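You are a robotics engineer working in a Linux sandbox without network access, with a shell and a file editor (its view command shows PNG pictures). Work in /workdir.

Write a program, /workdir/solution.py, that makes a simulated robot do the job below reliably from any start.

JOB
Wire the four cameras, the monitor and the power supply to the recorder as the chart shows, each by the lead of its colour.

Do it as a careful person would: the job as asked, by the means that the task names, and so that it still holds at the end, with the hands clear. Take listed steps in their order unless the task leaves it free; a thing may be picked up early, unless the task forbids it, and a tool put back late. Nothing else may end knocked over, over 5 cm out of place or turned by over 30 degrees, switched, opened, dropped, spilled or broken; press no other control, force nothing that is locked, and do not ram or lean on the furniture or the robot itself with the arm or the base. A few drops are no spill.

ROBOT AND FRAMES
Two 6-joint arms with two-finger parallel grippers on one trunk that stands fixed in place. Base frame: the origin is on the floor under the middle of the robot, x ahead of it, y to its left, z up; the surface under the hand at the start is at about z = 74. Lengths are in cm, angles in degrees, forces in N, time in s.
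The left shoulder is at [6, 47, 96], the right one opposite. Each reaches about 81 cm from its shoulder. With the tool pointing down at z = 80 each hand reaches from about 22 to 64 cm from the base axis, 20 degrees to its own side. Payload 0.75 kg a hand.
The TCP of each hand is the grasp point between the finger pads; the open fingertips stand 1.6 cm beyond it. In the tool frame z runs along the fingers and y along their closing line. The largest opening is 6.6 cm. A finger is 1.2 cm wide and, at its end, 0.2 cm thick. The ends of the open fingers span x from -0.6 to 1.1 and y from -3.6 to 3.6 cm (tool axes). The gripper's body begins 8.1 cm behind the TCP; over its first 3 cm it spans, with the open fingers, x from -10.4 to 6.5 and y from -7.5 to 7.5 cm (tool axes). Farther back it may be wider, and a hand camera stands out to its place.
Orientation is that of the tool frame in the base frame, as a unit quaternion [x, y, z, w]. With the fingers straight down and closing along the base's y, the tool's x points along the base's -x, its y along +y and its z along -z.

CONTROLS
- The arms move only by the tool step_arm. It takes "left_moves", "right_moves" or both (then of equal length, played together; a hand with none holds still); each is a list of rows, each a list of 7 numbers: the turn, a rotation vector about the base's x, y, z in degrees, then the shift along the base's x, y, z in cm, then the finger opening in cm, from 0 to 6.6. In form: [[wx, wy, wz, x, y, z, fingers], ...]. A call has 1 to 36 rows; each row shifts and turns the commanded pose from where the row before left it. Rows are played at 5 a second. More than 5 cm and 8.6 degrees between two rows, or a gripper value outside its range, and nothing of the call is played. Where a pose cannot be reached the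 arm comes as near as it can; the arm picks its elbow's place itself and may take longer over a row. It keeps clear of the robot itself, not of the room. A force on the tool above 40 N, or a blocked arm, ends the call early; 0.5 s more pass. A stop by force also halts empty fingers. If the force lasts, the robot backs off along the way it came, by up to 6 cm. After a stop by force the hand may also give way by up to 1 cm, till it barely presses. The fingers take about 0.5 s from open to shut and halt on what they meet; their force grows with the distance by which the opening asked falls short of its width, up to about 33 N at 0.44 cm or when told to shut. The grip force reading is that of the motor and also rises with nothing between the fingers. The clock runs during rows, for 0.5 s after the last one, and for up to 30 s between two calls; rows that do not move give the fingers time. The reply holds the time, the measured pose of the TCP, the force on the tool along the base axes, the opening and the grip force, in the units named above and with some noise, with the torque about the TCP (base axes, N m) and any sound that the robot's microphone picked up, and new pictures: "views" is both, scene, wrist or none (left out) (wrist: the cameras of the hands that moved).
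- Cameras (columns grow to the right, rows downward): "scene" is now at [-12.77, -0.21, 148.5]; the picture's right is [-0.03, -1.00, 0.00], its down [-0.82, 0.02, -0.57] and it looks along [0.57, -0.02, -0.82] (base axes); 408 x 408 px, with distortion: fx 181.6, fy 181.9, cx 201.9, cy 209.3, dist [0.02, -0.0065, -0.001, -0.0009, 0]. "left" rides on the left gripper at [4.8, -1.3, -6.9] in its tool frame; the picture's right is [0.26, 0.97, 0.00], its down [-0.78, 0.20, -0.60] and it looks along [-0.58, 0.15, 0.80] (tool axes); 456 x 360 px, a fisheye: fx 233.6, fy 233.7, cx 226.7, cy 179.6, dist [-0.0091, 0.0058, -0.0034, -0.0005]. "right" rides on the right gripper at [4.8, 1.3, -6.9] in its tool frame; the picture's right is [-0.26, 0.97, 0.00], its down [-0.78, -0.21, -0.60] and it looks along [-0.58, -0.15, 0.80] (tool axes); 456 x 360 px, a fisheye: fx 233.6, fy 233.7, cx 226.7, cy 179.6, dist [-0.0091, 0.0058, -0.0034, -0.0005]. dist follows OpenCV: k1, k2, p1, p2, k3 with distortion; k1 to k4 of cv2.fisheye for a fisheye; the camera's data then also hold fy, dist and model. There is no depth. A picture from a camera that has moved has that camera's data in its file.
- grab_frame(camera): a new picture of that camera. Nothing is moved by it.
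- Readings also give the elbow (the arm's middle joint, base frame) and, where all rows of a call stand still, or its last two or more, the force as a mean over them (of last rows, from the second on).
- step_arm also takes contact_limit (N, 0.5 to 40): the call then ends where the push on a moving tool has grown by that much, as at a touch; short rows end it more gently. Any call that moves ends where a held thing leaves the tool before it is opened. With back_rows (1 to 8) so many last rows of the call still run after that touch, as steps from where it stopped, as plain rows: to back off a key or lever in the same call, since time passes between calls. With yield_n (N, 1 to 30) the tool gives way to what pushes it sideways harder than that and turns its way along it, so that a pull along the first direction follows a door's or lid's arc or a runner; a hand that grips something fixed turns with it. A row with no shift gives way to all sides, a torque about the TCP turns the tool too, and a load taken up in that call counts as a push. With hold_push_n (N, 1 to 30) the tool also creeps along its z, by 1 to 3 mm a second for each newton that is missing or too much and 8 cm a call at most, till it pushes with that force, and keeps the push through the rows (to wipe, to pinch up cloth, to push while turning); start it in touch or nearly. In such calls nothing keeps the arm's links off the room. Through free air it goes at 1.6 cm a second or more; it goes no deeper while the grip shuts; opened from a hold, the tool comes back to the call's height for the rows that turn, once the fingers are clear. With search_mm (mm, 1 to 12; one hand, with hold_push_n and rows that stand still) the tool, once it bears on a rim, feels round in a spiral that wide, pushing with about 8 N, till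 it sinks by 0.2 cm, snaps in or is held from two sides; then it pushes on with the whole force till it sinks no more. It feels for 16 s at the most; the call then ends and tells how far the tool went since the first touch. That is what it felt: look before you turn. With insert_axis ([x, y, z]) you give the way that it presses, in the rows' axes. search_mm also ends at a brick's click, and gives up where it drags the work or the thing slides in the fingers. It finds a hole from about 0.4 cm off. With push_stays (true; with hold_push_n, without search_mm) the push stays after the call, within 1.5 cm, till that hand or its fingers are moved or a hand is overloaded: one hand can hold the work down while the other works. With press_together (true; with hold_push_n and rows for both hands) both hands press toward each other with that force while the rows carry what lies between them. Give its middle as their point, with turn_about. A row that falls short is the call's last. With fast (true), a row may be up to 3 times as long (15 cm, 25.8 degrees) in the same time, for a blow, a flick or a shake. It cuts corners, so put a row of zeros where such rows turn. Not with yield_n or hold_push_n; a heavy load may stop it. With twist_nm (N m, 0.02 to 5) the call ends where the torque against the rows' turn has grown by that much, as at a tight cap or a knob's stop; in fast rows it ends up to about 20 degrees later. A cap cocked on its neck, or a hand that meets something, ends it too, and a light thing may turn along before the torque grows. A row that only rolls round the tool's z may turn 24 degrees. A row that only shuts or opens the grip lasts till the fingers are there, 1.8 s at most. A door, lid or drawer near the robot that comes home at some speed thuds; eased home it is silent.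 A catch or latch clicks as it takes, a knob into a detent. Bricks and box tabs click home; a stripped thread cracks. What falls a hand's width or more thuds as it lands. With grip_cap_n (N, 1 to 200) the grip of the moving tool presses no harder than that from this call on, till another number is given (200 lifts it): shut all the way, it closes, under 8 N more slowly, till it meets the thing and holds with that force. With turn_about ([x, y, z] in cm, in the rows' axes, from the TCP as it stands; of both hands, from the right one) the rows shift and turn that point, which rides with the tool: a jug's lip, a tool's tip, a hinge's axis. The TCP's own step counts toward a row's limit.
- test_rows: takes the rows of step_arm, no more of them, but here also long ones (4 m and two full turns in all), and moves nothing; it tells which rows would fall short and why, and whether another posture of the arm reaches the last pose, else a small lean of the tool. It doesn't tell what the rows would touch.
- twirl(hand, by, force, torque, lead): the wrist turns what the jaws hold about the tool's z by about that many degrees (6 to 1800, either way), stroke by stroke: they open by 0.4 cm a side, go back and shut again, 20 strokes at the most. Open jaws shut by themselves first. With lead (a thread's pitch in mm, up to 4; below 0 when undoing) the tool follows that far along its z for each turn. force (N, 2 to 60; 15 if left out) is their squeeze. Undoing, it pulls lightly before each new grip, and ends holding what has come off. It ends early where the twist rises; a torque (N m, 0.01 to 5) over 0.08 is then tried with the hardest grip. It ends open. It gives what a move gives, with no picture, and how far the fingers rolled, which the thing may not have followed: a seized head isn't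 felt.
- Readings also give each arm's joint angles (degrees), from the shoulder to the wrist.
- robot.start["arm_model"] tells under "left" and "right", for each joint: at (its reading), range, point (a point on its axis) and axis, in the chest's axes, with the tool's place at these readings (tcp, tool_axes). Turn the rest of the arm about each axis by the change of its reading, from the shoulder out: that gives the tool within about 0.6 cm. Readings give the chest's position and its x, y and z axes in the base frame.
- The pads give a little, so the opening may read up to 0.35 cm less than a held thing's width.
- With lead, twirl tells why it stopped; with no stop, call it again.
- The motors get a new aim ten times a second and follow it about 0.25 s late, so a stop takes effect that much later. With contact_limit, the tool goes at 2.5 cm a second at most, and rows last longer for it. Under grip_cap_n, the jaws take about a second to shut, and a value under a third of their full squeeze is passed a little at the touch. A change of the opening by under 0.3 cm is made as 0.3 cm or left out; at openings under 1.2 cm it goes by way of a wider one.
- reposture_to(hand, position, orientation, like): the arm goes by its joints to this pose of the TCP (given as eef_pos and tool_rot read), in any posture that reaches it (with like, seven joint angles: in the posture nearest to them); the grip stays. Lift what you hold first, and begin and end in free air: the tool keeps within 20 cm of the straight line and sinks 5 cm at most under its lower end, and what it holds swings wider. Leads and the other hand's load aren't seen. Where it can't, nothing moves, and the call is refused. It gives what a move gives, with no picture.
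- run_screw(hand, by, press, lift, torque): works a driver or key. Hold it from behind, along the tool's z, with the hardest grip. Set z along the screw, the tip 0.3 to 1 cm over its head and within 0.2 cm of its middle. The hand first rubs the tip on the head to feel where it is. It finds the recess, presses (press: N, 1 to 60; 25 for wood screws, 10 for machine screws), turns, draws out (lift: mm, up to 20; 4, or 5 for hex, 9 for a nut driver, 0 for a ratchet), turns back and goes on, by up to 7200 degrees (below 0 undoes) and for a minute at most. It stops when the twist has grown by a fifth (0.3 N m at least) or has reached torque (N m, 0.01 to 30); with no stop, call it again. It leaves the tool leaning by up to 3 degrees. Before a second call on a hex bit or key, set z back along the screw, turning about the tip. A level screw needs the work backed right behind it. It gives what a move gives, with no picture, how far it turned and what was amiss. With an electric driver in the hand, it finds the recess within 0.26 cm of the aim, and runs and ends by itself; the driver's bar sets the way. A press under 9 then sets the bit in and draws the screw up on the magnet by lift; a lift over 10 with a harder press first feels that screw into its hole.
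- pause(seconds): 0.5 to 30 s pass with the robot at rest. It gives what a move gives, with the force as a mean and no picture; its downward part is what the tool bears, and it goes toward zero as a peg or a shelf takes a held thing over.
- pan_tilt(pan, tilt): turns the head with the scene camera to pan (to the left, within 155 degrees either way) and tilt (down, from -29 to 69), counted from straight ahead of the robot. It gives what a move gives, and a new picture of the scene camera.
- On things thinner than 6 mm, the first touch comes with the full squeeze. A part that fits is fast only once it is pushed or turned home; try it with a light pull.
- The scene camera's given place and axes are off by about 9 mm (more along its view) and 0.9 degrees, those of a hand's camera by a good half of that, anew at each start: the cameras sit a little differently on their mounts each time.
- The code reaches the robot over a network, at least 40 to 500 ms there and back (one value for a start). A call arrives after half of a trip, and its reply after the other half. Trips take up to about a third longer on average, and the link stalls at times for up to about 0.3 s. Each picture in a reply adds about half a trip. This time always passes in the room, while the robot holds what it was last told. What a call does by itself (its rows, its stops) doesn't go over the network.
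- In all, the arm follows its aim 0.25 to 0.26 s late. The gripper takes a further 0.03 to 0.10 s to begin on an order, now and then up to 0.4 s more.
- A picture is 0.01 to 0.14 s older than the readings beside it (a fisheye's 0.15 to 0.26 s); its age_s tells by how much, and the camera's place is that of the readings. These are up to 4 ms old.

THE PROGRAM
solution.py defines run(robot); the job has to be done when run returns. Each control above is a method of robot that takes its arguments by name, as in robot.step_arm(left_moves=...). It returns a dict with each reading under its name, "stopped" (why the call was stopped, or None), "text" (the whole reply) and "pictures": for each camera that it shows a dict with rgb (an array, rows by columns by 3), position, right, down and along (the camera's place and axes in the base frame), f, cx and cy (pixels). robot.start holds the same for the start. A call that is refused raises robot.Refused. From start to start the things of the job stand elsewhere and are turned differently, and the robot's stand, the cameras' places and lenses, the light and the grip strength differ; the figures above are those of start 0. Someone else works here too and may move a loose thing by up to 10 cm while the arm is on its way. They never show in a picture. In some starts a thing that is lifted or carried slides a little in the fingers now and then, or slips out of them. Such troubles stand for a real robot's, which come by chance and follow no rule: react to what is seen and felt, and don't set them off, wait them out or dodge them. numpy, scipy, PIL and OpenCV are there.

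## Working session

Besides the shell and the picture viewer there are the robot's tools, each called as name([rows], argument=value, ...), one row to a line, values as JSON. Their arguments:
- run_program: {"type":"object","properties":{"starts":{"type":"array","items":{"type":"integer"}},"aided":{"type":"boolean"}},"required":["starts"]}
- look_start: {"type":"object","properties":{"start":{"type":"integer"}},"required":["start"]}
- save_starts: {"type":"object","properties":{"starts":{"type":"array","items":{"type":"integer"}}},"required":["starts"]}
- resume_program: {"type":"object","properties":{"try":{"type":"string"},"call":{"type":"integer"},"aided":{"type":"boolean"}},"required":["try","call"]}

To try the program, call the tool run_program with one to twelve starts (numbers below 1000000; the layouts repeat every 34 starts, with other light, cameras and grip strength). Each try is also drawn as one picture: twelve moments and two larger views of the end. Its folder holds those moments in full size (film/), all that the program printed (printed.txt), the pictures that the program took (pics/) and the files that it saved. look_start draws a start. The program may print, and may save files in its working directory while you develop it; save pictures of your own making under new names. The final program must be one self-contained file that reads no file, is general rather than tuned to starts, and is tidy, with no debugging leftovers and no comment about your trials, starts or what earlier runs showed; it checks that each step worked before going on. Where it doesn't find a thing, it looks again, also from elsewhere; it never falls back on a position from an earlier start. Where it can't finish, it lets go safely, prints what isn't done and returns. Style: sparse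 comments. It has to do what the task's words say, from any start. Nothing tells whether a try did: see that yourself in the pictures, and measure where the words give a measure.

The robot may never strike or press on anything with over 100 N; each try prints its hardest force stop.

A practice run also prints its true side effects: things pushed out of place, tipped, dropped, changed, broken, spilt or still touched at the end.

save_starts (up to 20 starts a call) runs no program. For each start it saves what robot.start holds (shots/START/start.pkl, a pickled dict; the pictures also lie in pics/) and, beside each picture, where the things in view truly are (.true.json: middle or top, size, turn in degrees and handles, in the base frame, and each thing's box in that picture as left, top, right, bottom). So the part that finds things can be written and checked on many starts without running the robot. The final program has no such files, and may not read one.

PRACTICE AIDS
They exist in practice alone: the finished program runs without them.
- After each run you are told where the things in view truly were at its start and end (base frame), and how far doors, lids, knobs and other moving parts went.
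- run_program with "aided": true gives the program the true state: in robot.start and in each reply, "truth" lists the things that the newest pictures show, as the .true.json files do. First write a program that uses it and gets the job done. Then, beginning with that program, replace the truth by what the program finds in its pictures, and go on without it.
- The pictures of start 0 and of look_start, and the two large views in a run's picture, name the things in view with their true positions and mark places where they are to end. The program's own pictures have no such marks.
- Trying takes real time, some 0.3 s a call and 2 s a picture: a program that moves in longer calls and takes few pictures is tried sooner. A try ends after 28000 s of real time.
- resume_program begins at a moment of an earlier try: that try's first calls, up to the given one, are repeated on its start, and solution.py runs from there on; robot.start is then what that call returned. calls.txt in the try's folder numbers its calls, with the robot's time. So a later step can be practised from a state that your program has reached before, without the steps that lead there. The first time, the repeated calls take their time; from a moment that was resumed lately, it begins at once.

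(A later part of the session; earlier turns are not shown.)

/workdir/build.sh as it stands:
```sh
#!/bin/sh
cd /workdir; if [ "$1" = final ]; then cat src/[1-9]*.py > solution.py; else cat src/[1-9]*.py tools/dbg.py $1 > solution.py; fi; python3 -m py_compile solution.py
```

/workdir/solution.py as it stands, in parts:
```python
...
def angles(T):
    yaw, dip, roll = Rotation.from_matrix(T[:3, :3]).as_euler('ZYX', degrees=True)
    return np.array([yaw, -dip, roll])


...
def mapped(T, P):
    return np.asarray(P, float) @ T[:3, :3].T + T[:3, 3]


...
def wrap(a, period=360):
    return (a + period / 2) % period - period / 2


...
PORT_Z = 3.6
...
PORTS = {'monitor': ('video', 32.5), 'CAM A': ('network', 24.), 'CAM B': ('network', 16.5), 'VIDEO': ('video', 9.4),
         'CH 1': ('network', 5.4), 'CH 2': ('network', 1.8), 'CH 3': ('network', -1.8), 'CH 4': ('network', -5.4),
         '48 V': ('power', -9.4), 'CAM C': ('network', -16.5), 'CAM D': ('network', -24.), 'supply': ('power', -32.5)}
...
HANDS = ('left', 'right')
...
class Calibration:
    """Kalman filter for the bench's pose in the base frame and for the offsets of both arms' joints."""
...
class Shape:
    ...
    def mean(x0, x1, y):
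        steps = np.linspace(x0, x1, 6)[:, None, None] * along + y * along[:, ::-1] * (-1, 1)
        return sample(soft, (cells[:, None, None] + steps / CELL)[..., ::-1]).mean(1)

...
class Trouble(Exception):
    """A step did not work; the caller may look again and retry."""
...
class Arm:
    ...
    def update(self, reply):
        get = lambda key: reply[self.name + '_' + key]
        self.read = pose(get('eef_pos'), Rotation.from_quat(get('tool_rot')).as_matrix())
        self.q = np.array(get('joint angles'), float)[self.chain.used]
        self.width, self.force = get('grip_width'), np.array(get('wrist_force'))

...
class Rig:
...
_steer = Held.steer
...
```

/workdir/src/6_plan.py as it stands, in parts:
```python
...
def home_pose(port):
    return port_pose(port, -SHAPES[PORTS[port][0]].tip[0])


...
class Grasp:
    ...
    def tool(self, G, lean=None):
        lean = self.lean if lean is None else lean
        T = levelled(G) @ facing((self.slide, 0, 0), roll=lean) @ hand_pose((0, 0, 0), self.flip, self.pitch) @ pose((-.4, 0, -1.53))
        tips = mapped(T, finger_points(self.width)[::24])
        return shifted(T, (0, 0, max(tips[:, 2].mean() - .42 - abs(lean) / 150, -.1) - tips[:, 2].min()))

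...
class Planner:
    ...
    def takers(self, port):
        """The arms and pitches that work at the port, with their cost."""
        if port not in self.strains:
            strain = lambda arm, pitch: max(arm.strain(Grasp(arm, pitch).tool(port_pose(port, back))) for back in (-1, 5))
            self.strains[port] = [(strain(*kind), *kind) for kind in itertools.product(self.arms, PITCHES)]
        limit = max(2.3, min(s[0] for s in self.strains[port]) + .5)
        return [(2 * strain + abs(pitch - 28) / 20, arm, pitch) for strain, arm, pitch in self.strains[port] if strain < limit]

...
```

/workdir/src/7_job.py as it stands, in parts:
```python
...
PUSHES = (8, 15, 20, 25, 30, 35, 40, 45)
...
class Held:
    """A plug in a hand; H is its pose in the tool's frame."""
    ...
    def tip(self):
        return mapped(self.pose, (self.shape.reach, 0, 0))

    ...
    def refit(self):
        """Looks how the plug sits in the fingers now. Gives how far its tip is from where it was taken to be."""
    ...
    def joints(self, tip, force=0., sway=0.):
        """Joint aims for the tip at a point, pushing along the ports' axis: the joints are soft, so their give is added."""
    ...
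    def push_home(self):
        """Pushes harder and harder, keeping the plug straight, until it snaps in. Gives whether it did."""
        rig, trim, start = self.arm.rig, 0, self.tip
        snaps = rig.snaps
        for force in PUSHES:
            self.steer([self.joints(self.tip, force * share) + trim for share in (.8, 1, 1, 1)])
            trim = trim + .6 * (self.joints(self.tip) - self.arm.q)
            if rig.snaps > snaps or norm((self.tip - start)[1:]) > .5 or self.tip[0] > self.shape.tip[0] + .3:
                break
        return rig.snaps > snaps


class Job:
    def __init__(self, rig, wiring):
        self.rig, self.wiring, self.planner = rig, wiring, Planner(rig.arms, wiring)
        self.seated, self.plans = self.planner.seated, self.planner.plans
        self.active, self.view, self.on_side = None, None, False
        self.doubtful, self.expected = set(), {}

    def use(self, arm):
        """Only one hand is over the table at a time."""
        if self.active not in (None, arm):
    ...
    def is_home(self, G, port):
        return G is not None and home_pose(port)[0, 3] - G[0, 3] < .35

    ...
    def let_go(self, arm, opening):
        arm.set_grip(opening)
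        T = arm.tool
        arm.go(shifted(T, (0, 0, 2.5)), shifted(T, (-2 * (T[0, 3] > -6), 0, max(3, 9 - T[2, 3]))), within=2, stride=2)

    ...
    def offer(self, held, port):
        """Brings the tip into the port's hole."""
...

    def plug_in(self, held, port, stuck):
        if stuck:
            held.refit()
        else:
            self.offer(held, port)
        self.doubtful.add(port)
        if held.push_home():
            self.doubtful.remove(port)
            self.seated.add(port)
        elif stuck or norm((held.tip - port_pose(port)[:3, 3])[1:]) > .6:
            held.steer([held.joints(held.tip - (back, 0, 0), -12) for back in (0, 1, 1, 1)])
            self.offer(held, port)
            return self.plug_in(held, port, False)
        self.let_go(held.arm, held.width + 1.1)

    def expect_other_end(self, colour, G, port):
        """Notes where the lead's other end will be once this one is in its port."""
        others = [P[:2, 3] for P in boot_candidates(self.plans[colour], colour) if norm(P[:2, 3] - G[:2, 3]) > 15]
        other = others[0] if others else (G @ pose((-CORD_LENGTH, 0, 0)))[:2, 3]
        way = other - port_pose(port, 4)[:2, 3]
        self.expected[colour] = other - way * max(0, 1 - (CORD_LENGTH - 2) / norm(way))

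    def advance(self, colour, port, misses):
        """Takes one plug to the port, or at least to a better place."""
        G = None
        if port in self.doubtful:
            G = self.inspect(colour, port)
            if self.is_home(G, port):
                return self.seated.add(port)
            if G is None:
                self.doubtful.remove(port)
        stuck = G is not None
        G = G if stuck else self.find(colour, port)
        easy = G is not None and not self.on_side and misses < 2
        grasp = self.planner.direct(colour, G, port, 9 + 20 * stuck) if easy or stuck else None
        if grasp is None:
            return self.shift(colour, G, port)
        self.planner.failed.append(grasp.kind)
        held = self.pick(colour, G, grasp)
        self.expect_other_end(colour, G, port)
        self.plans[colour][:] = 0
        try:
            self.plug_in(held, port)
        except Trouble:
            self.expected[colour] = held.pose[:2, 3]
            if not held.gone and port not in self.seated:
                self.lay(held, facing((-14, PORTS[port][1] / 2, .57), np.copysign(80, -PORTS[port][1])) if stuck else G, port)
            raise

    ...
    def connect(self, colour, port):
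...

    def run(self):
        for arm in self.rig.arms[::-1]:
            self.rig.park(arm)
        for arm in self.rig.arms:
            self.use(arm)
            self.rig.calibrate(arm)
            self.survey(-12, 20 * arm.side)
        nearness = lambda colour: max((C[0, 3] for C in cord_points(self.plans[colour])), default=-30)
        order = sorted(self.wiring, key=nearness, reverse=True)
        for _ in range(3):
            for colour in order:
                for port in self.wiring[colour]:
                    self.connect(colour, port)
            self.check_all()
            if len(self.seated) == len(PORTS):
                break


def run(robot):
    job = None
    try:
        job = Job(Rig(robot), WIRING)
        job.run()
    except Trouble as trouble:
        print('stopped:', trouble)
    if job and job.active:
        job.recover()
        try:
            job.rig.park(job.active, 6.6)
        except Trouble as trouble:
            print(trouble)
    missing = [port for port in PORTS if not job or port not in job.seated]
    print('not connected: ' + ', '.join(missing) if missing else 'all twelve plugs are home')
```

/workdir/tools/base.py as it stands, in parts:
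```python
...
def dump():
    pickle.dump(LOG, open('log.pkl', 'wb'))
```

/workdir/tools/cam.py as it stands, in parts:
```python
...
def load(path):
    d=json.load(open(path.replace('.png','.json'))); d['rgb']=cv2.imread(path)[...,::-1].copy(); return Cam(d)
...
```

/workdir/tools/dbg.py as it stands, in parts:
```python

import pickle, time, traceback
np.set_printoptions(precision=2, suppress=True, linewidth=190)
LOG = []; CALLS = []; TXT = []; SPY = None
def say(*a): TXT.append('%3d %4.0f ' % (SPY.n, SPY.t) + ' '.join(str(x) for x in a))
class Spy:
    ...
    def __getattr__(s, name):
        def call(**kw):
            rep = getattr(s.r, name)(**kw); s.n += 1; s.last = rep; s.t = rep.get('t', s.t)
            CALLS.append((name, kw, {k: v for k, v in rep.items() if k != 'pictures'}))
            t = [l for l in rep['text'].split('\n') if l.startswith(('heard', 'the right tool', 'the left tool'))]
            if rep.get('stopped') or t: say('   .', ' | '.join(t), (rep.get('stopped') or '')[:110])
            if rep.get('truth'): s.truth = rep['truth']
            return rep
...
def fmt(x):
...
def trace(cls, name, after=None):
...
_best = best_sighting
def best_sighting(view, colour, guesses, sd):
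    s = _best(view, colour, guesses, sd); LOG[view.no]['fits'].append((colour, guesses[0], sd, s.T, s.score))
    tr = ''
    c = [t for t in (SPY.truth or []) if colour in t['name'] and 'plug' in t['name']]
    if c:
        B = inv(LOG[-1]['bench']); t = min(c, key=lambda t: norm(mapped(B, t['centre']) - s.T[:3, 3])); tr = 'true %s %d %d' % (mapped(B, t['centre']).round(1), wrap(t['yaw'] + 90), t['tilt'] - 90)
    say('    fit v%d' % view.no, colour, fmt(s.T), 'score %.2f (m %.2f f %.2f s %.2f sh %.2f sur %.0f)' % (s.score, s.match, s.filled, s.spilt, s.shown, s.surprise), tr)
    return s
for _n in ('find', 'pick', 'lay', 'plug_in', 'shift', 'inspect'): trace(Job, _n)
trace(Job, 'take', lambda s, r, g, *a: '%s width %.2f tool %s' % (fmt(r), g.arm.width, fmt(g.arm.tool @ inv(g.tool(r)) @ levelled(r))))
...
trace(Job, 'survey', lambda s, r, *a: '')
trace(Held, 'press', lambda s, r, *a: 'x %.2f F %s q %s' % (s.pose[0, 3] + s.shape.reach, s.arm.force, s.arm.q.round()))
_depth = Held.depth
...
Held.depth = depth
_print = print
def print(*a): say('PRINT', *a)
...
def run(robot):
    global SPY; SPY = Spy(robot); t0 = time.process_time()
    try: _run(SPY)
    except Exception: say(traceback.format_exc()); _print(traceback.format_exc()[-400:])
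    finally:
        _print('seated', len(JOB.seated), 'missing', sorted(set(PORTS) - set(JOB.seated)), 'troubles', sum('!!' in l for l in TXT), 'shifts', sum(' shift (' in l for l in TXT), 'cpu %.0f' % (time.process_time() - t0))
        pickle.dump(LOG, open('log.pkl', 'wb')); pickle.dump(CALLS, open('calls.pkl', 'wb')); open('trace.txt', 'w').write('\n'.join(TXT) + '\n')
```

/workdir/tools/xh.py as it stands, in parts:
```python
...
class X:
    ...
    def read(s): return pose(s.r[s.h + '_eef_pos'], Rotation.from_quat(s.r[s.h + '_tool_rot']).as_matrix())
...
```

```bash
cd /workdir && python3 - <<'E'
p='/workdir/src/7_job.py'; s=open(p).read()
def rep(a,b):
    global s
    assert s.count(a)==1,(a,s.count(a))
    s=s.replace(a,b)
a=s.index("    def plug_in(self, held, port, stuck):"); b=s.index("    def expect_other_end")
s=s[:a]+'''    def plug_in(self, held, port, stuck):
        """A plug that is stuck in the port gets a push where it is before it is drawn out and tried anew."""
        home = False
        if stuck:
            held.refit()
            home = held.push_home()
        if not home:
            held.draw_out()
            self.offer(held, port)
            self.doubtful.add(port)
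            home = held.push_home()
        if home:
            self.doubtful.remove(port)
            self.seated.add(port)
        elif not held.inside(port):
            raise Trouble('the %s plug missed %s' % (held.colour, port))
        self.let_go(held.arm, held.width + 1.1)

'''+s[b:]
rep('''        return rig.snaps > snaps


class Job''','''        return rig.snaps > snaps

    def draw_out(self):
        for force in PUSHES[:5]:
            if self.tip[0] > -.2 and self.tip[2] > PORT_Z - 1:
                self.steer([self.joints(self.tip - (.6, 0, 0), -force)] * 4)

    def inside(self, port):
        return self.tip[0] > .1 and norm(self.tip[1:] - (PORTS[port][1], PORT_Z)) < .7


class Job''')
rep("            self.plug_in(held, port)\n","            self.plug_in(held, port, stuck)\n")
rep("if not held.gone and port not in self.seated:","if not held.gone and not held.inside(port):")
rep("home_pose(port)[0, 3] - G[0, 3] < .35","home_pose(port)[0, 3] - G[0, 3] < .28")
rep('''    def run(self):
        for arm in self.rig.arms[::-1]:''','''    def prepare(self):
        for arm in self.rig.arms[::-1]:''')
rep('''        order = sorted(self.wiring, key=nearness, reverse=True)
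        for _ in range(3):
            for colour in order:''','''        self.order = sorted(self.wiring, key=nearness, reverse=True)

    def work(self):
        for _ in range(3):
            for colour in self.order:''')
rep("        job.run()\n","        job.prepare()\n        job.work()\n")
rep("        self.doubtful, self.expected = set(), {}\n","        self.doubtful, self.expected, self.order = set(), {}, list(wiring)\n")
open(p,'w').write(s)
p='/workdir/src/6_plan.py'; s=open(p).read()
rep("max(tips[:, 2].mean() - .42 - abs(lean) / 150, -.1)","max(tips[:, 2].mean() - .6 - abs(lean) / 150, -.1)")
rep("abs(pitch - 28) / 20, arm, pitch)","abs(pitch - 22) / 16, arm, pitch)")
open(p,'w').write(s)

p='/workdir/tools/dbg.py'; s=open(p).read()
a=s.index("trace(Held, 'press'"); b=s.index("_print = print")
s=s[:a]+'''_gs = gripped_sighting
def gripped_sighting(view, colour, P):
    s, shows = _gs(view, colour, P); note_fit(view, colour, P, 'held', s, 'shows %.1f' % shows); return s, shows
WAY = []; _steer = Held.steer
def steer(s, route):
    try: _steer(s, route)
    finally: y = min((p[1] for p in PORTS.values()), key=lambda y: abs(y - s.tip[1])); WAY.append('%.2f %.2f %.2f' % tuple(s.tip - (0, y, PORT_Z)) + (' <%.0f %.0f %.0f>' % tuple(angles(s.pose)) if abs(angles(s.pose)).max() > 1.5 else '') + ('!' if SPY.last['stopped'] else ''))
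Held.steer = steer
def way(s, r, *a):
    t = '%s %s' % (r, ' | '.join(WAY)); WAY.clear(); return t
for _n in ('enter', 'push_home'): trace(Held, _n, way)
CKS = []; _advance = Job.advance
def advance(s, colour, port, misses):
    c = s.rig.calibration
    CKS.append((SPY.n, zlib.compress(pickle.dumps(dict(cal=(c.first_guess, c.state, c.cov), arms=[{k: v for k, v in a.__dict__.items() if k != 'rig'} for a in s.rig.arms], time=s.rig.time,
        plans={k: (v * 255).astype(np.uint8) for k, v in s.plans.items()}, seated=s.seated, doubtful=s.doubtful, expected=s.expected, order=s.order, active=s.active.name, colour=colour, port=port,
        S0={k: CALLS[0][2][k] for k in ('arm_model', 'chest position', 'chest axes')})))))
    say('== advance', colour, port, misses); return _advance(s, colour, port, misses)
Job.advance = advance
'''+s[b:]
rep("import pickle, time, traceback","import pickle, time, traceback, zlib")
a=s.index("def best_sighting(view"); b=s.index("for _n in ('find'")
s=s[:a]+'''def note_fit(view, colour, guess, sd, s, more=''):
    LOG[view.no]['fits'].append((colour, guess, sd, s.T, s.score))
    tr = ''
    c = [t for t in (SPY.truth or []) if colour in t['name'] and 'plug' in t['name']]
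    if c:
        B = inv(LOG[-1]['bench']); t = min(c, key=lambda t: norm(mapped(B, t['centre']) - s.T[:3, 3])); tr = 'true %s %d %d' % (mapped(B, t['centre']).round(1), wrap(t['yaw'] + 90), t['tilt'] - 90)
    say('    fit v%d' % view.no, colour, fmt(s.T), 'score %.2f (m %.2f f %.2f s %.2f sh %.2f sur %.0f)' % (s.score, s.match, s.filled, s.spilt, s.shown, s.surprise), more, tr)
def best_sighting(view, colour, guesses, sd):
    s = _best(view, colour, guesses, sd); note_fit(view, colour, guesses[0], sd, s); return s
'''+s[b:]
rep("pickle.dump(LOG, open('log.pkl', 'wb'));","pickle.dump(CKS, open('cks.pkl', 'wb')); pickle.dump(LOG, open('log.pkl', 'wb'));")
rep("say('   .', ' | '.join(t), (rep.get('stopped') or '')[:110])","say('   .', ' | '.join(t), (rep.get('stopped') or '')[:110])")
open(p,'w').write(s)
E
cat > tools/ck.sh <<'E'
#!/bin/sh
# ck.sh RUN CALL [ports to do, python tuple] : debug build that goes on from the last checkpoint at or before CALL (prints the call to resume at)
cd /workdir; python3 - "$@" > /tmp/ck.py <<'P'
import pickle,sys,base64
n,z=[c for c in pickle.load(open('/workdir/runs/%s/cks.pkl'%sys.argv[1],'rb')) if c[0]<=int(sys.argv[2])][-1]
print('''
import base64
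CK = pickle.loads(zlib.decompress(base64.b64decode(%r))); ONLY = %s
def rig_init(s, robot):
    CALLS[0] = ('start', {}, dict(CALLS[0][2], **CK['S0'])); SPY.n = %d
    s.robot, s.time, s.snaps = robot, CK['time'], 0
    c = s.calibration = Calibration(CK['S0'], CK['cal'][0]); c.state, c.cov = CK['cal'][1:]; s.arms = []
    for d in CK['arms']: a = Arm.__new__(Arm); a.__dict__.update(d); a.rig = s; s.arms.append(a)
Rig.__init__ = rig_init
def prepare(s):
    for k, v in CK['plans'].items(): s.plans[k][:] = v / 255
    s.seated |= CK['seated']; s.doubtful, s.expected = CK['doubtful'], CK['expected']; s.active = s.rig.arms[HANDS.index(CK['active'])]
    i = CK['order'].index(CK['colour']); s.order = CK['order'][i:] + CK['order'][:i]
    if s.wiring[CK['colour']][0] != CK['port']: s.wiring = dict(s.wiring); s.wiring[CK['colour']] = s.wiring[CK['colour']][::-1]
Job.prepare = prepare
TIME_LIMIT = CK['time'] + 700
if ONLY:
    def work(s):
        for port in ONLY: s.connect(next(c for c in s.wiring if port in s.wiring[c]), port)
    Job.work = work
# resume at call %d''' % (base64.b64encode(z),sys.argv[3] if len(sys.argv)>3 else None,n,n))
P
tail -1 /tmp/ck.py; ./build.sh /tmp/ck.py
E
chmod +x tools/ck.sh; ./build.sh; python3 -m pyflakes solution.py 2>&1 | head
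```

```text
python3.13: No module named pyflakes
```

```bash
cd /workdir && ls src tools && wc -l src/* && cat build.sh
```

```text
src:
1_geo.py
2_model.py
3_kin.py
4_plug.py
5_arm.py
6_plan.py
7_job.py

tools:
ba_e.py
ba_fingers.py
ba_joints.py
ba_row.py
base.py
cam.py
ck.sh
dbg.py
dq.pkl
fit.py
layouts.pkl
lib.py
mont.py
mounts.pkl
plot.py
poses2.pkl
searches.py
show.py
startviews.pkl
tr.sh
truecam.py
xb.sh
xfit.py
xh.py
xr.py
xr.sh
  227 src/1_geo.py
   68 src/2_model.py
  130 src/3_kin.py
  232 src/4_plug.py
  198 src/5_arm.py
  154 src/6_plan.py
  413 src/7_job.py
 1422 total
#!/bin/sh
cd /workdir; if [ "$1" = final ]; then cat src/[1-9]*.py > solution.py; else cat src/[1-9]*.py tools/dbg.py $1 > solution.py; fi; python3 -m py_compile solution.py
```

```bash
cd /workdir && cat src/7_job*
```

```text
# ---------------------------------------------------------------- the job

WIRING = {'green': ('CAM B', 'CH 1'), 'red': ('CAM A', 'CH 2'), 'blue': ('CAM D', 'CH 3'), 'yellow': ('CAM C', 'CH 4'),
          'black': ('supply', '48 V'), 'white': ('monitor', 'VIDEO')}
STIFFNESS = np.array([2.8, 2.8, 3.2, .7, .8, .7])
FRICTION = np.array([.25, 2, 1.2, .12, .28, .08])
PUSHES = (8, 15, 20, 25, 30, 35, 40, 45)
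TIME_LIMIT = 3000


class Held:
    """A plug in a hand; H is its pose in the tool's frame."""

    def __init__(self, arm, colour, G):
        self.arm, self.colour, self.shape, self.width = arm, colour, SHAPES[KINDS[colour]], arm.width
        self.aim = arm.read
        H = inv(arm.tool) @ G
        ahead = H[:3, 0] * (1, 0, 1) / norm(H[::2, 0])
        self.H = pose(H[:3, 3] * (1, 0, 1), np.c_[ahead, (0, 1, 0), np.cross(ahead, (0, 1, 0))])

    @property
    def pose(self):
        return self.arm.tool @ self.H

    @property
    def gone(self):
        return self.arm.width < self.width - .35

    @property
    def tip(self):
        return mapped(self.pose, (self.shape.reach, 0, 0))

    def check(self):
        if self.gone:
            raise Trouble('the %s plug slipped out' % self.colour)

    def carry(self, *targets, **options):
        self.arm.move(*(T @ inv(self.H) for T in targets), **options)
        self.aim = self.arm.read
        self.check()

    def refit(self):
        """Looks how the plug sits in the fingers now. Gives how far its tip is from where it was taken to be."""
        view, tip = self.arm.look(), self.tip
        seen, shows = gripped_sighting(view, self.colour, self.pose)
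        if shows < 4 or seen.filled < .3:
            raise Trouble('the %s plug does not show clearly in the fingers' % self.colour)
        self.H = inv(self.arm.tool) @ seen.T
        return norm(self.tip - tip)

    def fit_for(self, port, seated):
        """Whether it is held well enough to be pushed home."""
        x, _, z = mapped(inv(self.H), (.4, 0, 1.53))
        T = home_pose(port) @ inv(self.H)
        return -1.2 < x < .8 and z < .05 and clearance(T, self.width + 1, seated) > .05 and self.arm.strain(T) < 4.5

    def posed(self, tip):
        """The plug's pose in line with the ports, with its tip at that point."""
        return pose(np.array(tip) - (self.shape.reach, 0, 0))

    def joints(self, tip, force=0., sway=0.):
        """Joint aims for the tip at a point, pushing along the ports' axis: the joints are soft, so their give is added."""
        arm, calibration = self.arm, self.arm.rig.calibration
        wrist = pose((0, 0, -WRIST), turn((np.degrees(sway / WRIST), 0, 0))) @ pose((0, 0, WRIST))
        q = calibration.joints(arm.name, nudged(self.posed(tip) @ inv(self.H) @ wrist, -arm.bias), arm.q)
        if q is None:
            raise Trouble('the %s hand cannot reach' % arm.name)
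        push = force * calibration.parts(arm.name)[0][:3, 0]
        tool, J = arm.chain.forward(q, True)
        lever = tool[:3, :3] @ self.H[:3, 3] / 100
        return q + (J[:3].T @ push * 1.8 / np.pi + J[3:].T @ np.cross(lever, push)) / STIFFNESS

    def steer(self, route):
        """Plays joint aims from the last aim on, which in contact is not where the arm stands."""
        stopped = self.arm.play(self.arm.rows(route, 0, self.aim))['stopped']
        self.aim = self.arm.read if stopped else self.arm.chain.forward(route[-1])
        self.check()

    def enter(self, port):
        """Rests the tip on the face above the port and slides it down, swaying, till it drops into the hole."""
        spot = np.array([0, PORTS[port][1], PORT_Z + .6])
        self.steer([self.joints(spot - (back, 0, 0), force) for back, force in ((1, 0), (.6, 0), (.3, 0), (0, 1), (0, 3), (0, 3), (0, 3))])
        face, spot = min(self.tip[0], .1), spot + (spot - self.tip) * (0, 1, 1) + (.1, 0, -.2)
        for _ in range(5):
            if self.tip[0] > face + .2:
                break
            self.steer([self.joints(spot - (0, 0, .022 * i), 3, .6 * np.sin(i * np.pi / 3)) for i in range(1, 10)])
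            spot = spot - (0, 0, .2)
        return self.tip[0] > face + .2

    def push_home(self):
        """Pushes harder and harder, keeping the plug straight, until it snaps in. Gives whether it did."""
        rig, trim, start = self.arm.rig, 0, self.tip
        snaps = rig.snaps
        for force in PUSHES:
            self.steer([self.joints(self.tip, force * share) + trim for share in (.8, 1, 1, 1)])
            trim = trim + .6 * (self.joints(self.tip) - self.arm.q)
            if rig.snaps > snaps or norm((self.tip - start)[1:]) > .5 or self.tip[0] > self.shape.tip[0] + .3:
                break
        return rig.snaps > snaps

    def draw_out(self):
        for force in PUSHES[:5]:
            if self.tip[0] > -.2 and self.tip[2] > PORT_Z - 1:
                self.steer([self.joints(self.tip - (.6, 0, 0), -force)] * 4)

    def inside(self, port):
        return self.tip[0] > .1 and norm(self.tip[1:] - (PORTS[port][1], PORT_Z)) < .7


class Job:
    def __init__(self, rig, wiring):
        self.rig, self.wiring, self.planner = rig, wiring, Planner(rig.arms, wiring)
        self.seated, self.plans = self.planner.seated, self.planner.plans
        self.active, self.view, self.on_side = None, None, False
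        self.doubtful, self.expected, self.order = set(), {}, list(wiring)

    def use(self, arm):
        """Only one hand is over the table at a time."""
        if self.active not in (None, arm):
            self.rig.park(self.active)
        self.active = arm

    def look_from(self, places, grip=6.6):
        """A view from the easiest of the (cost, arm, pose) places."""
        _, arm, T = min(places, key=lambda p: p[0] + p[1].strain(p[2]) + 1.5 * (p[1] is not self.active))
        self.use(arm)
        arm.go(shifted(arm.tool, (0, 0, max(0, 9 - arm.tool[2, 3]))), T, grip=grip, within=2, rest=2)
        self.view = arm.look()
        return self.view

    # ---- finding plugs

    def survey(self, x, y):
        """Looks down on the table near x, y and brings the plans up to date."""
        x, y = np.clip(x - 3, -20, -10), np.clip(y, -26, 26)
        view = self.look_from([(shift / 5, arm, hand_pose((x, y + arm.side * shift, 17), 0, -10))
                               for arm in self.rig.arms for shift in (0, 5, 10, 15)])
        plans, seen = plan_view(view)
        for colour, plan in self.plans.items():
            plan[seen] = plans[colour][seen]
        return view, plans

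    def fitness(self, colour, port, G):
        """Above zero for a plug that is the lead's right end for the port."""
        if self.planner.anchors(colour):
            return norm(G[:3, 3] - self.planner.anchors(colour)[0]) - 5
        return np.sign(PORTS[port][1]) * (G[1, 3] + 10 * G[1, 0])

    def find(self, colour, port):
        """The loose plug for the port, freshly seen, or None."""
        side, fitness = np.sign(PORTS[port][1]), lambda G: self.fitness(colour, port, G)
        known = [G[:2, 3] for G in sorted(boot_candidates(self.plans[colour], colour), key=fitness) if fitness(G) > 0]
        x, y = self.expected.pop(colour, known[-1] if known else (-14, 20 * side))
        side = np.sign(y) or 1
        for place in ((x, y), (-24 - x, y - 9 * side), (-7, 26 * side), (-14, -18 * side), (-17, 0)):
            view, plans = self.survey(*place)
            found = [G for G in loose_plugs(view, colour, plans[colour]) if fitness(G) > 0]
            if found:
                return max(found, key=fitness)

    def inspect(self, colour, port):
        """The pose of the plug that is in the port, or None."""
        home, y = home_pose(port), PORTS[port][1]
        for shift, x, z in ((None, 0, 0), (0, -6, 8), (2.5, -4, 9), (-2.5, -8, 7)):
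            if shift is not None:
                self.look_from([(abs(pitch - 22) / 20, arm, hand_pose((x, y + shift, z), 0, pitch))
                                for arm in self.rig.arms for pitch in (10, 22, 34)])
            elif self.view is None or norm(self.view.T[:3, 3] - home[:3, 3]) > 19:
                continue
            seen = best_sighting(self.view, colour, [home, shifted(home, (-.6, 0, 0))], (.22, .08, .08, 1.5, 2, 2))
            if seen.plausible and seen.match > .65 and (shift is not None or self.is_home(seen.T, port)):
                return seen.T

    def is_home(self, G, port):
        return G is not None and home_pose(port)[0, 3] - G[0, 3] < .28

    # ---- handling

    def take(self, grasp, G, correct):
        """Comes down on G in steps, correcting it from each look, and shuts the fingers."""
        arm, via = grasp.arm, [shifted(grasp.tool(G), (0, 0, 9))]
        self.use(arm)
        self.view = None
        for height in (5, 1.8):
            arm.go(*via, shifted(grasp.tool(G), (0, 0, height)), grip=max(grasp.opening, grasp.width + 1.6), rest=2, within=.6)
            G, via = correct(arm.look(), G), []
            if clearance(grasp.tool(G), grasp.opening, self.seated) < -.1:
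                raise Trouble('there is no room for the fingers')
        if arm.grip - grasp.opening > .35:
            arm.set_grip(grasp.opening)
        arm.go(grasp.tool(G), stride=.6, within=.17, tries=2)
        arm.set_grip(0)
        return G

    def spot_plug(self, colour, view, G):
        seen = loose_sighting(view, colour, G)
        near = [seen.T] if seen.score > .6 else loose_plugs(view, colour, plan_view(view)[0][colour])
        near = [T for T in near if norm(T[:2, 3] - G[:2, 3]) < 3 and T[:3, 0] @ G[:3, 0] > .8]
        if not near:
            raise Trouble('the %s plug is not where it seemed to be' % colour)
        return near[0]

    def spot_cord(self, colour, view, C):
        plan = plan_view(view)[0][colour] * (norm(GRID - C[:3, 3], axis=2) < 5)
        near = [(along_sight(view, P[:3, 3], .3), angles(P)[0]) for P in cord_points(plan, .5)]
        p, yaw = min(near, key=lambda n: norm(n[0] - C[:3, 3]), default=(np.full(3, np.inf), 0))
        if norm(p - C[:3, 3]) > 2:
            raise Trouble('the %s lead is not where it seemed to be' % colour)
        return facing(p, angles(C)[0] + wrap(yaw - angles(C)[0], 180))

    def pick(self, colour, G, grasp):
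        _, width, height = SHAPES[KINDS[colour]].boot
        G = self.take(grasp, G, lambda view, G: self.spot_plug(colour, view, G))
        if abs(grasp.arm.width - width) > .14:
            self.on_side = abs(grasp.arm.width - height) < .08
            raise Trouble('the grip on the %s plug is %.2f cm wide' % (colour, grasp.arm.width))
        return Held(grasp.arm, colour, G)

    def let_go(self, arm, opening):
        arm.set_grip(opening)
        T = arm.tool
        arm.go(shifted(T, (0, 0, 2.5)), shifted(T, (-2 * (T[0, 3] > -6), 0, max(3, 9 - T[2, 3]))), within=2, stride=2)

    def shift(self, colour, G, port):
        """Takes the lead behind its plug and lays the plug down flat in a free place. Without G it pulls the cord's end in."""
        seen, planner = G is not None, self.planner
        if not seen:
            G = max(cord_points(self.plans[colour]), key=lambda C: self.fitness(colour, port, pose(C[:3, 3])), default=None)
            if G is None:
                raise Trouble('the %s lead is not in sight' % colour)
        roll = rolled(G, colour) * seen
        if self.on_side and abs(roll) < 50:
            roll = np.copysign(90, roll)
        hold = planner.cord_hold(colour, G, roll, seen)
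        if hold is None:
            raise Trouble('no hand can get at the %s lead' % colour)
        grasp, C = hold
        arm, near = grasp.arm, seen and norm(C[:2, 3] - G[:2, 3]) < 7
        lean = np.clip(grasp.lean - roll * (C is G), -36, 36)
        moved = lambda S, C: pose((*(S @ inv(levelled(G)) @ C)[:2, 3], min(C[2, 3], .57)), (S @ inv(levelled(G)) @ C)[:3, :3])
        planner.failed.append(grasp.kind)
        planner.failed_places.append(C[:2, 3])
        spots = planner.free_spots(colour, G, port, 0 if abs(roll) > 30 else 4 if near else 8, near)
        spot = next((S for S in spots if grasp.effort(moved(S, C), self.seated, lean) < 3), None)
        if spot is None:
            raise Trouble('there is no free place for the %s plug' % colour)
        target = grasp.tool(moved(spot, C), lean)
        self.take(grasp, C, lambda view, P: (self.spot_plug if C is G else self.spot_cord)(colour, view, P))
        if not .25 < arm.width < .9:
            raise Trouble('the grip on the %s lead is %.2f cm wide' % (colour, arm.width))
        planner.failed.pop()
        self.plans[colour][:], self.expected[colour], self.on_side = 0, spot[:2, 3], False
        way = (target - arm.tool)[:3, 3] * (1, 1, 0)
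        way *= min(1, 2 / (norm(way) + 1e-6))
        arm.move(shifted(arm.tool, way + (0, 0, .6)), shifted(arm.tool, way + (0, 0, 3)), shifted(target, (0, 0, 3)), stride=1.5)
        arm.move(shifted(target, (0, 0, .4)), stride=1.5)
        self.let_go(arm, 2.2)

    def lift(self, held):
        """A pose above the plug, a little towards its cord and clear of the devices."""
        T = held.pose @ pose((-1, 0, 0))
        if T[0, 3] > -4 and T[2, 3] > 2.8:
            return shifted(T, (-3, 0, 0))
        return pose((min(T[0, 3], max(T[0, 3] - 2, -6)), T[1, 3], 6.5), T[:3, :3])

    def lay(self, held, G, port):
        """Puts a plug down in a free place near G."""
        arm = held.arm
        reached = lambda S: arm.strain(S @ inv(held.H)) < 5 and clearance(S @ inv(held.H), 3, self.seated) > 0
        spot = next(filter(reached, self.planner.free_spots(held.colour, G, port, 0)), None)
        if spot is not None:
            self.expected[held.colour] = spot[:2, 3]
            held.carry(shifted(port_pose(port, 5.5), (0, 0, 3)), shifted(spot, (0, 0, 5)), stride=2)
            tips = mapped(spot @ inv(held.H), finger_points(held.width))[:, 2].min()
            held.carry(shifted(spot, (0, 0, .3 - min(tips, 0))), stride=2)
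        self.let_go(arm, held.width + 1.5)

    def offer(self, held, port):
        """Brings the tip into the port's hole."""
        before = shifted(port_pose(port, 1.8), (0, 0, 1))
        held.carry(self.lift(held), shifted(port_pose(port, 5.5), (0, 0, 3)), before, stride=2, rest=2)
        for _ in range(5):
            slip = held.refit()
            if not held.fit_for(port, self.seated):
                raise Trouble('the %s plug sits badly in the fingers' % held.colour)
            if slip < .5 and norm(gap(held.pose, before) * (1, 1, .5, .1, .1, .1)) < 1.3:
                if held.enter(port):
                    return
                held.steer([held.joints(held.tip - (back, 0, 0)) for back in (1, 2, 2.5)])
            held.carry(shifted(port_pose(port, 4), (0, 0, 2)), before, stride=1.5, rest=2)
        raise Trouble('the %s plug does not go into %s' % (held.colour, port))

    def plug_in(self, held, port, stuck):
        """A plug that is stuck in the port gets a push where it is before it is drawn out and tried anew."""
        home = False
        if stuck:
            held.refit()
            home = held.push_home()
        if not home:
            held.draw_out()
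            self.offer(held, port)
            self.doubtful.add(port)
            home = held.push_home()
        if home:
            self.doubtful.remove(port)
            self.seated.add(port)
        elif not held.inside(port):
            raise Trouble('the %s plug missed %s' % (held.colour, port))
        self.let_go(held.arm, held.width + 1.1)

    def expect_other_end(self, colour, G, port):
        """Notes where the lead's other end will be once this one is in its port."""
        others = [P[:2, 3] for P in boot_candidates(self.plans[colour], colour) if norm(P[:2, 3] - G[:2, 3]) > 15]
        other = others[0] if others else (G @ pose((-CORD_LENGTH, 0, 0)))[:2, 3]
        way = other - port_pose(port, 4)[:2, 3]
        self.expected[colour] = other - way * max(0, 1 - (CORD_LENGTH - 2) / norm(way))

    def advance(self, colour, port, misses):
        """Takes one plug to the port, or at least to a better place."""
        G = None
        if port in self.doubtful:
            G = self.inspect(colour, port)
            if self.is_home(G, port):
                return self.seated.add(port)
            if G is None:
                self.doubtful.remove(port)
        stuck = G is not None
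        G = G if stuck else self.find(colour, port)
        easy = G is not None and not self.on_side and misses < 2
        grasp = self.planner.direct(colour, G, port, 9 + 20 * stuck) if easy or stuck else None
        if grasp is None:
            return self.shift(colour, G, port)
        self.planner.failed.append(grasp.kind)
        held = self.pick(colour, G, grasp)
        self.expect_other_end(colour, G, port)
        self.plans[colour][:] = 0
        try:
            self.plug_in(held, port, stuck)
        except Trouble:
            self.expected[colour] = held.pose[:2, 3]
            if not held.gone and not held.inside(port):
                self.lay(held, facing((-14, PORTS[port][1] / 2, .57), np.copysign(80, -PORTS[port][1])) if stuck else G, port)
            raise

    def recover(self):
        """Opens a hand that is down on the table or at a port, and lifts it."""
        arm = self.active
        try:
            if arm.grip == 0 or arm.tool[2, 3] < 8:
                self.let_go(arm, max(arm.width + 1, 2.4) if arm.grip == 0 else arm.grip)
        except Trouble as trouble:
            print(trouble)

    def connect(self, colour, port):
        self.planner.failed, self.planner.failed_places, self.on_side, misses = [], [], False, 0
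        for _ in range(8):
            if port in self.seated or self.rig.time > TIME_LIMIT:
                return
            try:
                self.advance(colour, port, misses)
                misses = 0
            except Trouble as trouble:
                print('%s: %s' % (port, trouble))
                misses = (misses + 1) % 4
                self.recover()

    def check_all(self):
        """Looks at every plug that should be home and takes those that are not off the list."""
        colours = {port: colour for colour, ports in self.wiring.items() for port in ports}
        for port in sorted(self.seated, key=lambda port: -self.active.side * PORTS[port][1]):
            if not self.is_home(self.inspect(colours[port], port), port):
                self.seated.remove(port)
                self.doubtful.add(port)

    def prepare(self):
        for arm in self.rig.arms[::-1]:
            self.rig.park(arm)
        for arm in self.rig.arms:
            self.use(arm)
            self.rig.calibrate(arm)
            self.survey(-12, 20 * arm.side)
        nearness = lambda colour: max((C[0, 3] for C in cord_points(self.plans[colour])), default=-30)
        self.order = sorted(self.wiring, key=nearness, reverse=True)

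    def work(self):
        for _ in range(3):
            for colour in self.order:
                for port in self.wiring[colour]:
                    self.connect(colour, port)
            self.check_all()
            if len(self.seated) == len(PORTS):
                break


def run(robot):
    job = None
    try:
        job = Job(Rig(robot), WIRING)
        job.prepare()
        job.work()
    except Trouble as trouble:
        print('stopped:', trouble)
    if job and job.active:
        job.recover()
        try:
            job.rig.park(job.active, 6.6)
        except Trouble as trouble:
            print(trouble)
    missing = [port for port in PORTS if not job or port not in job.seated]
    print('not connected: ' + ', '.join(missing) if missing else 'all twelve plugs are home')
```

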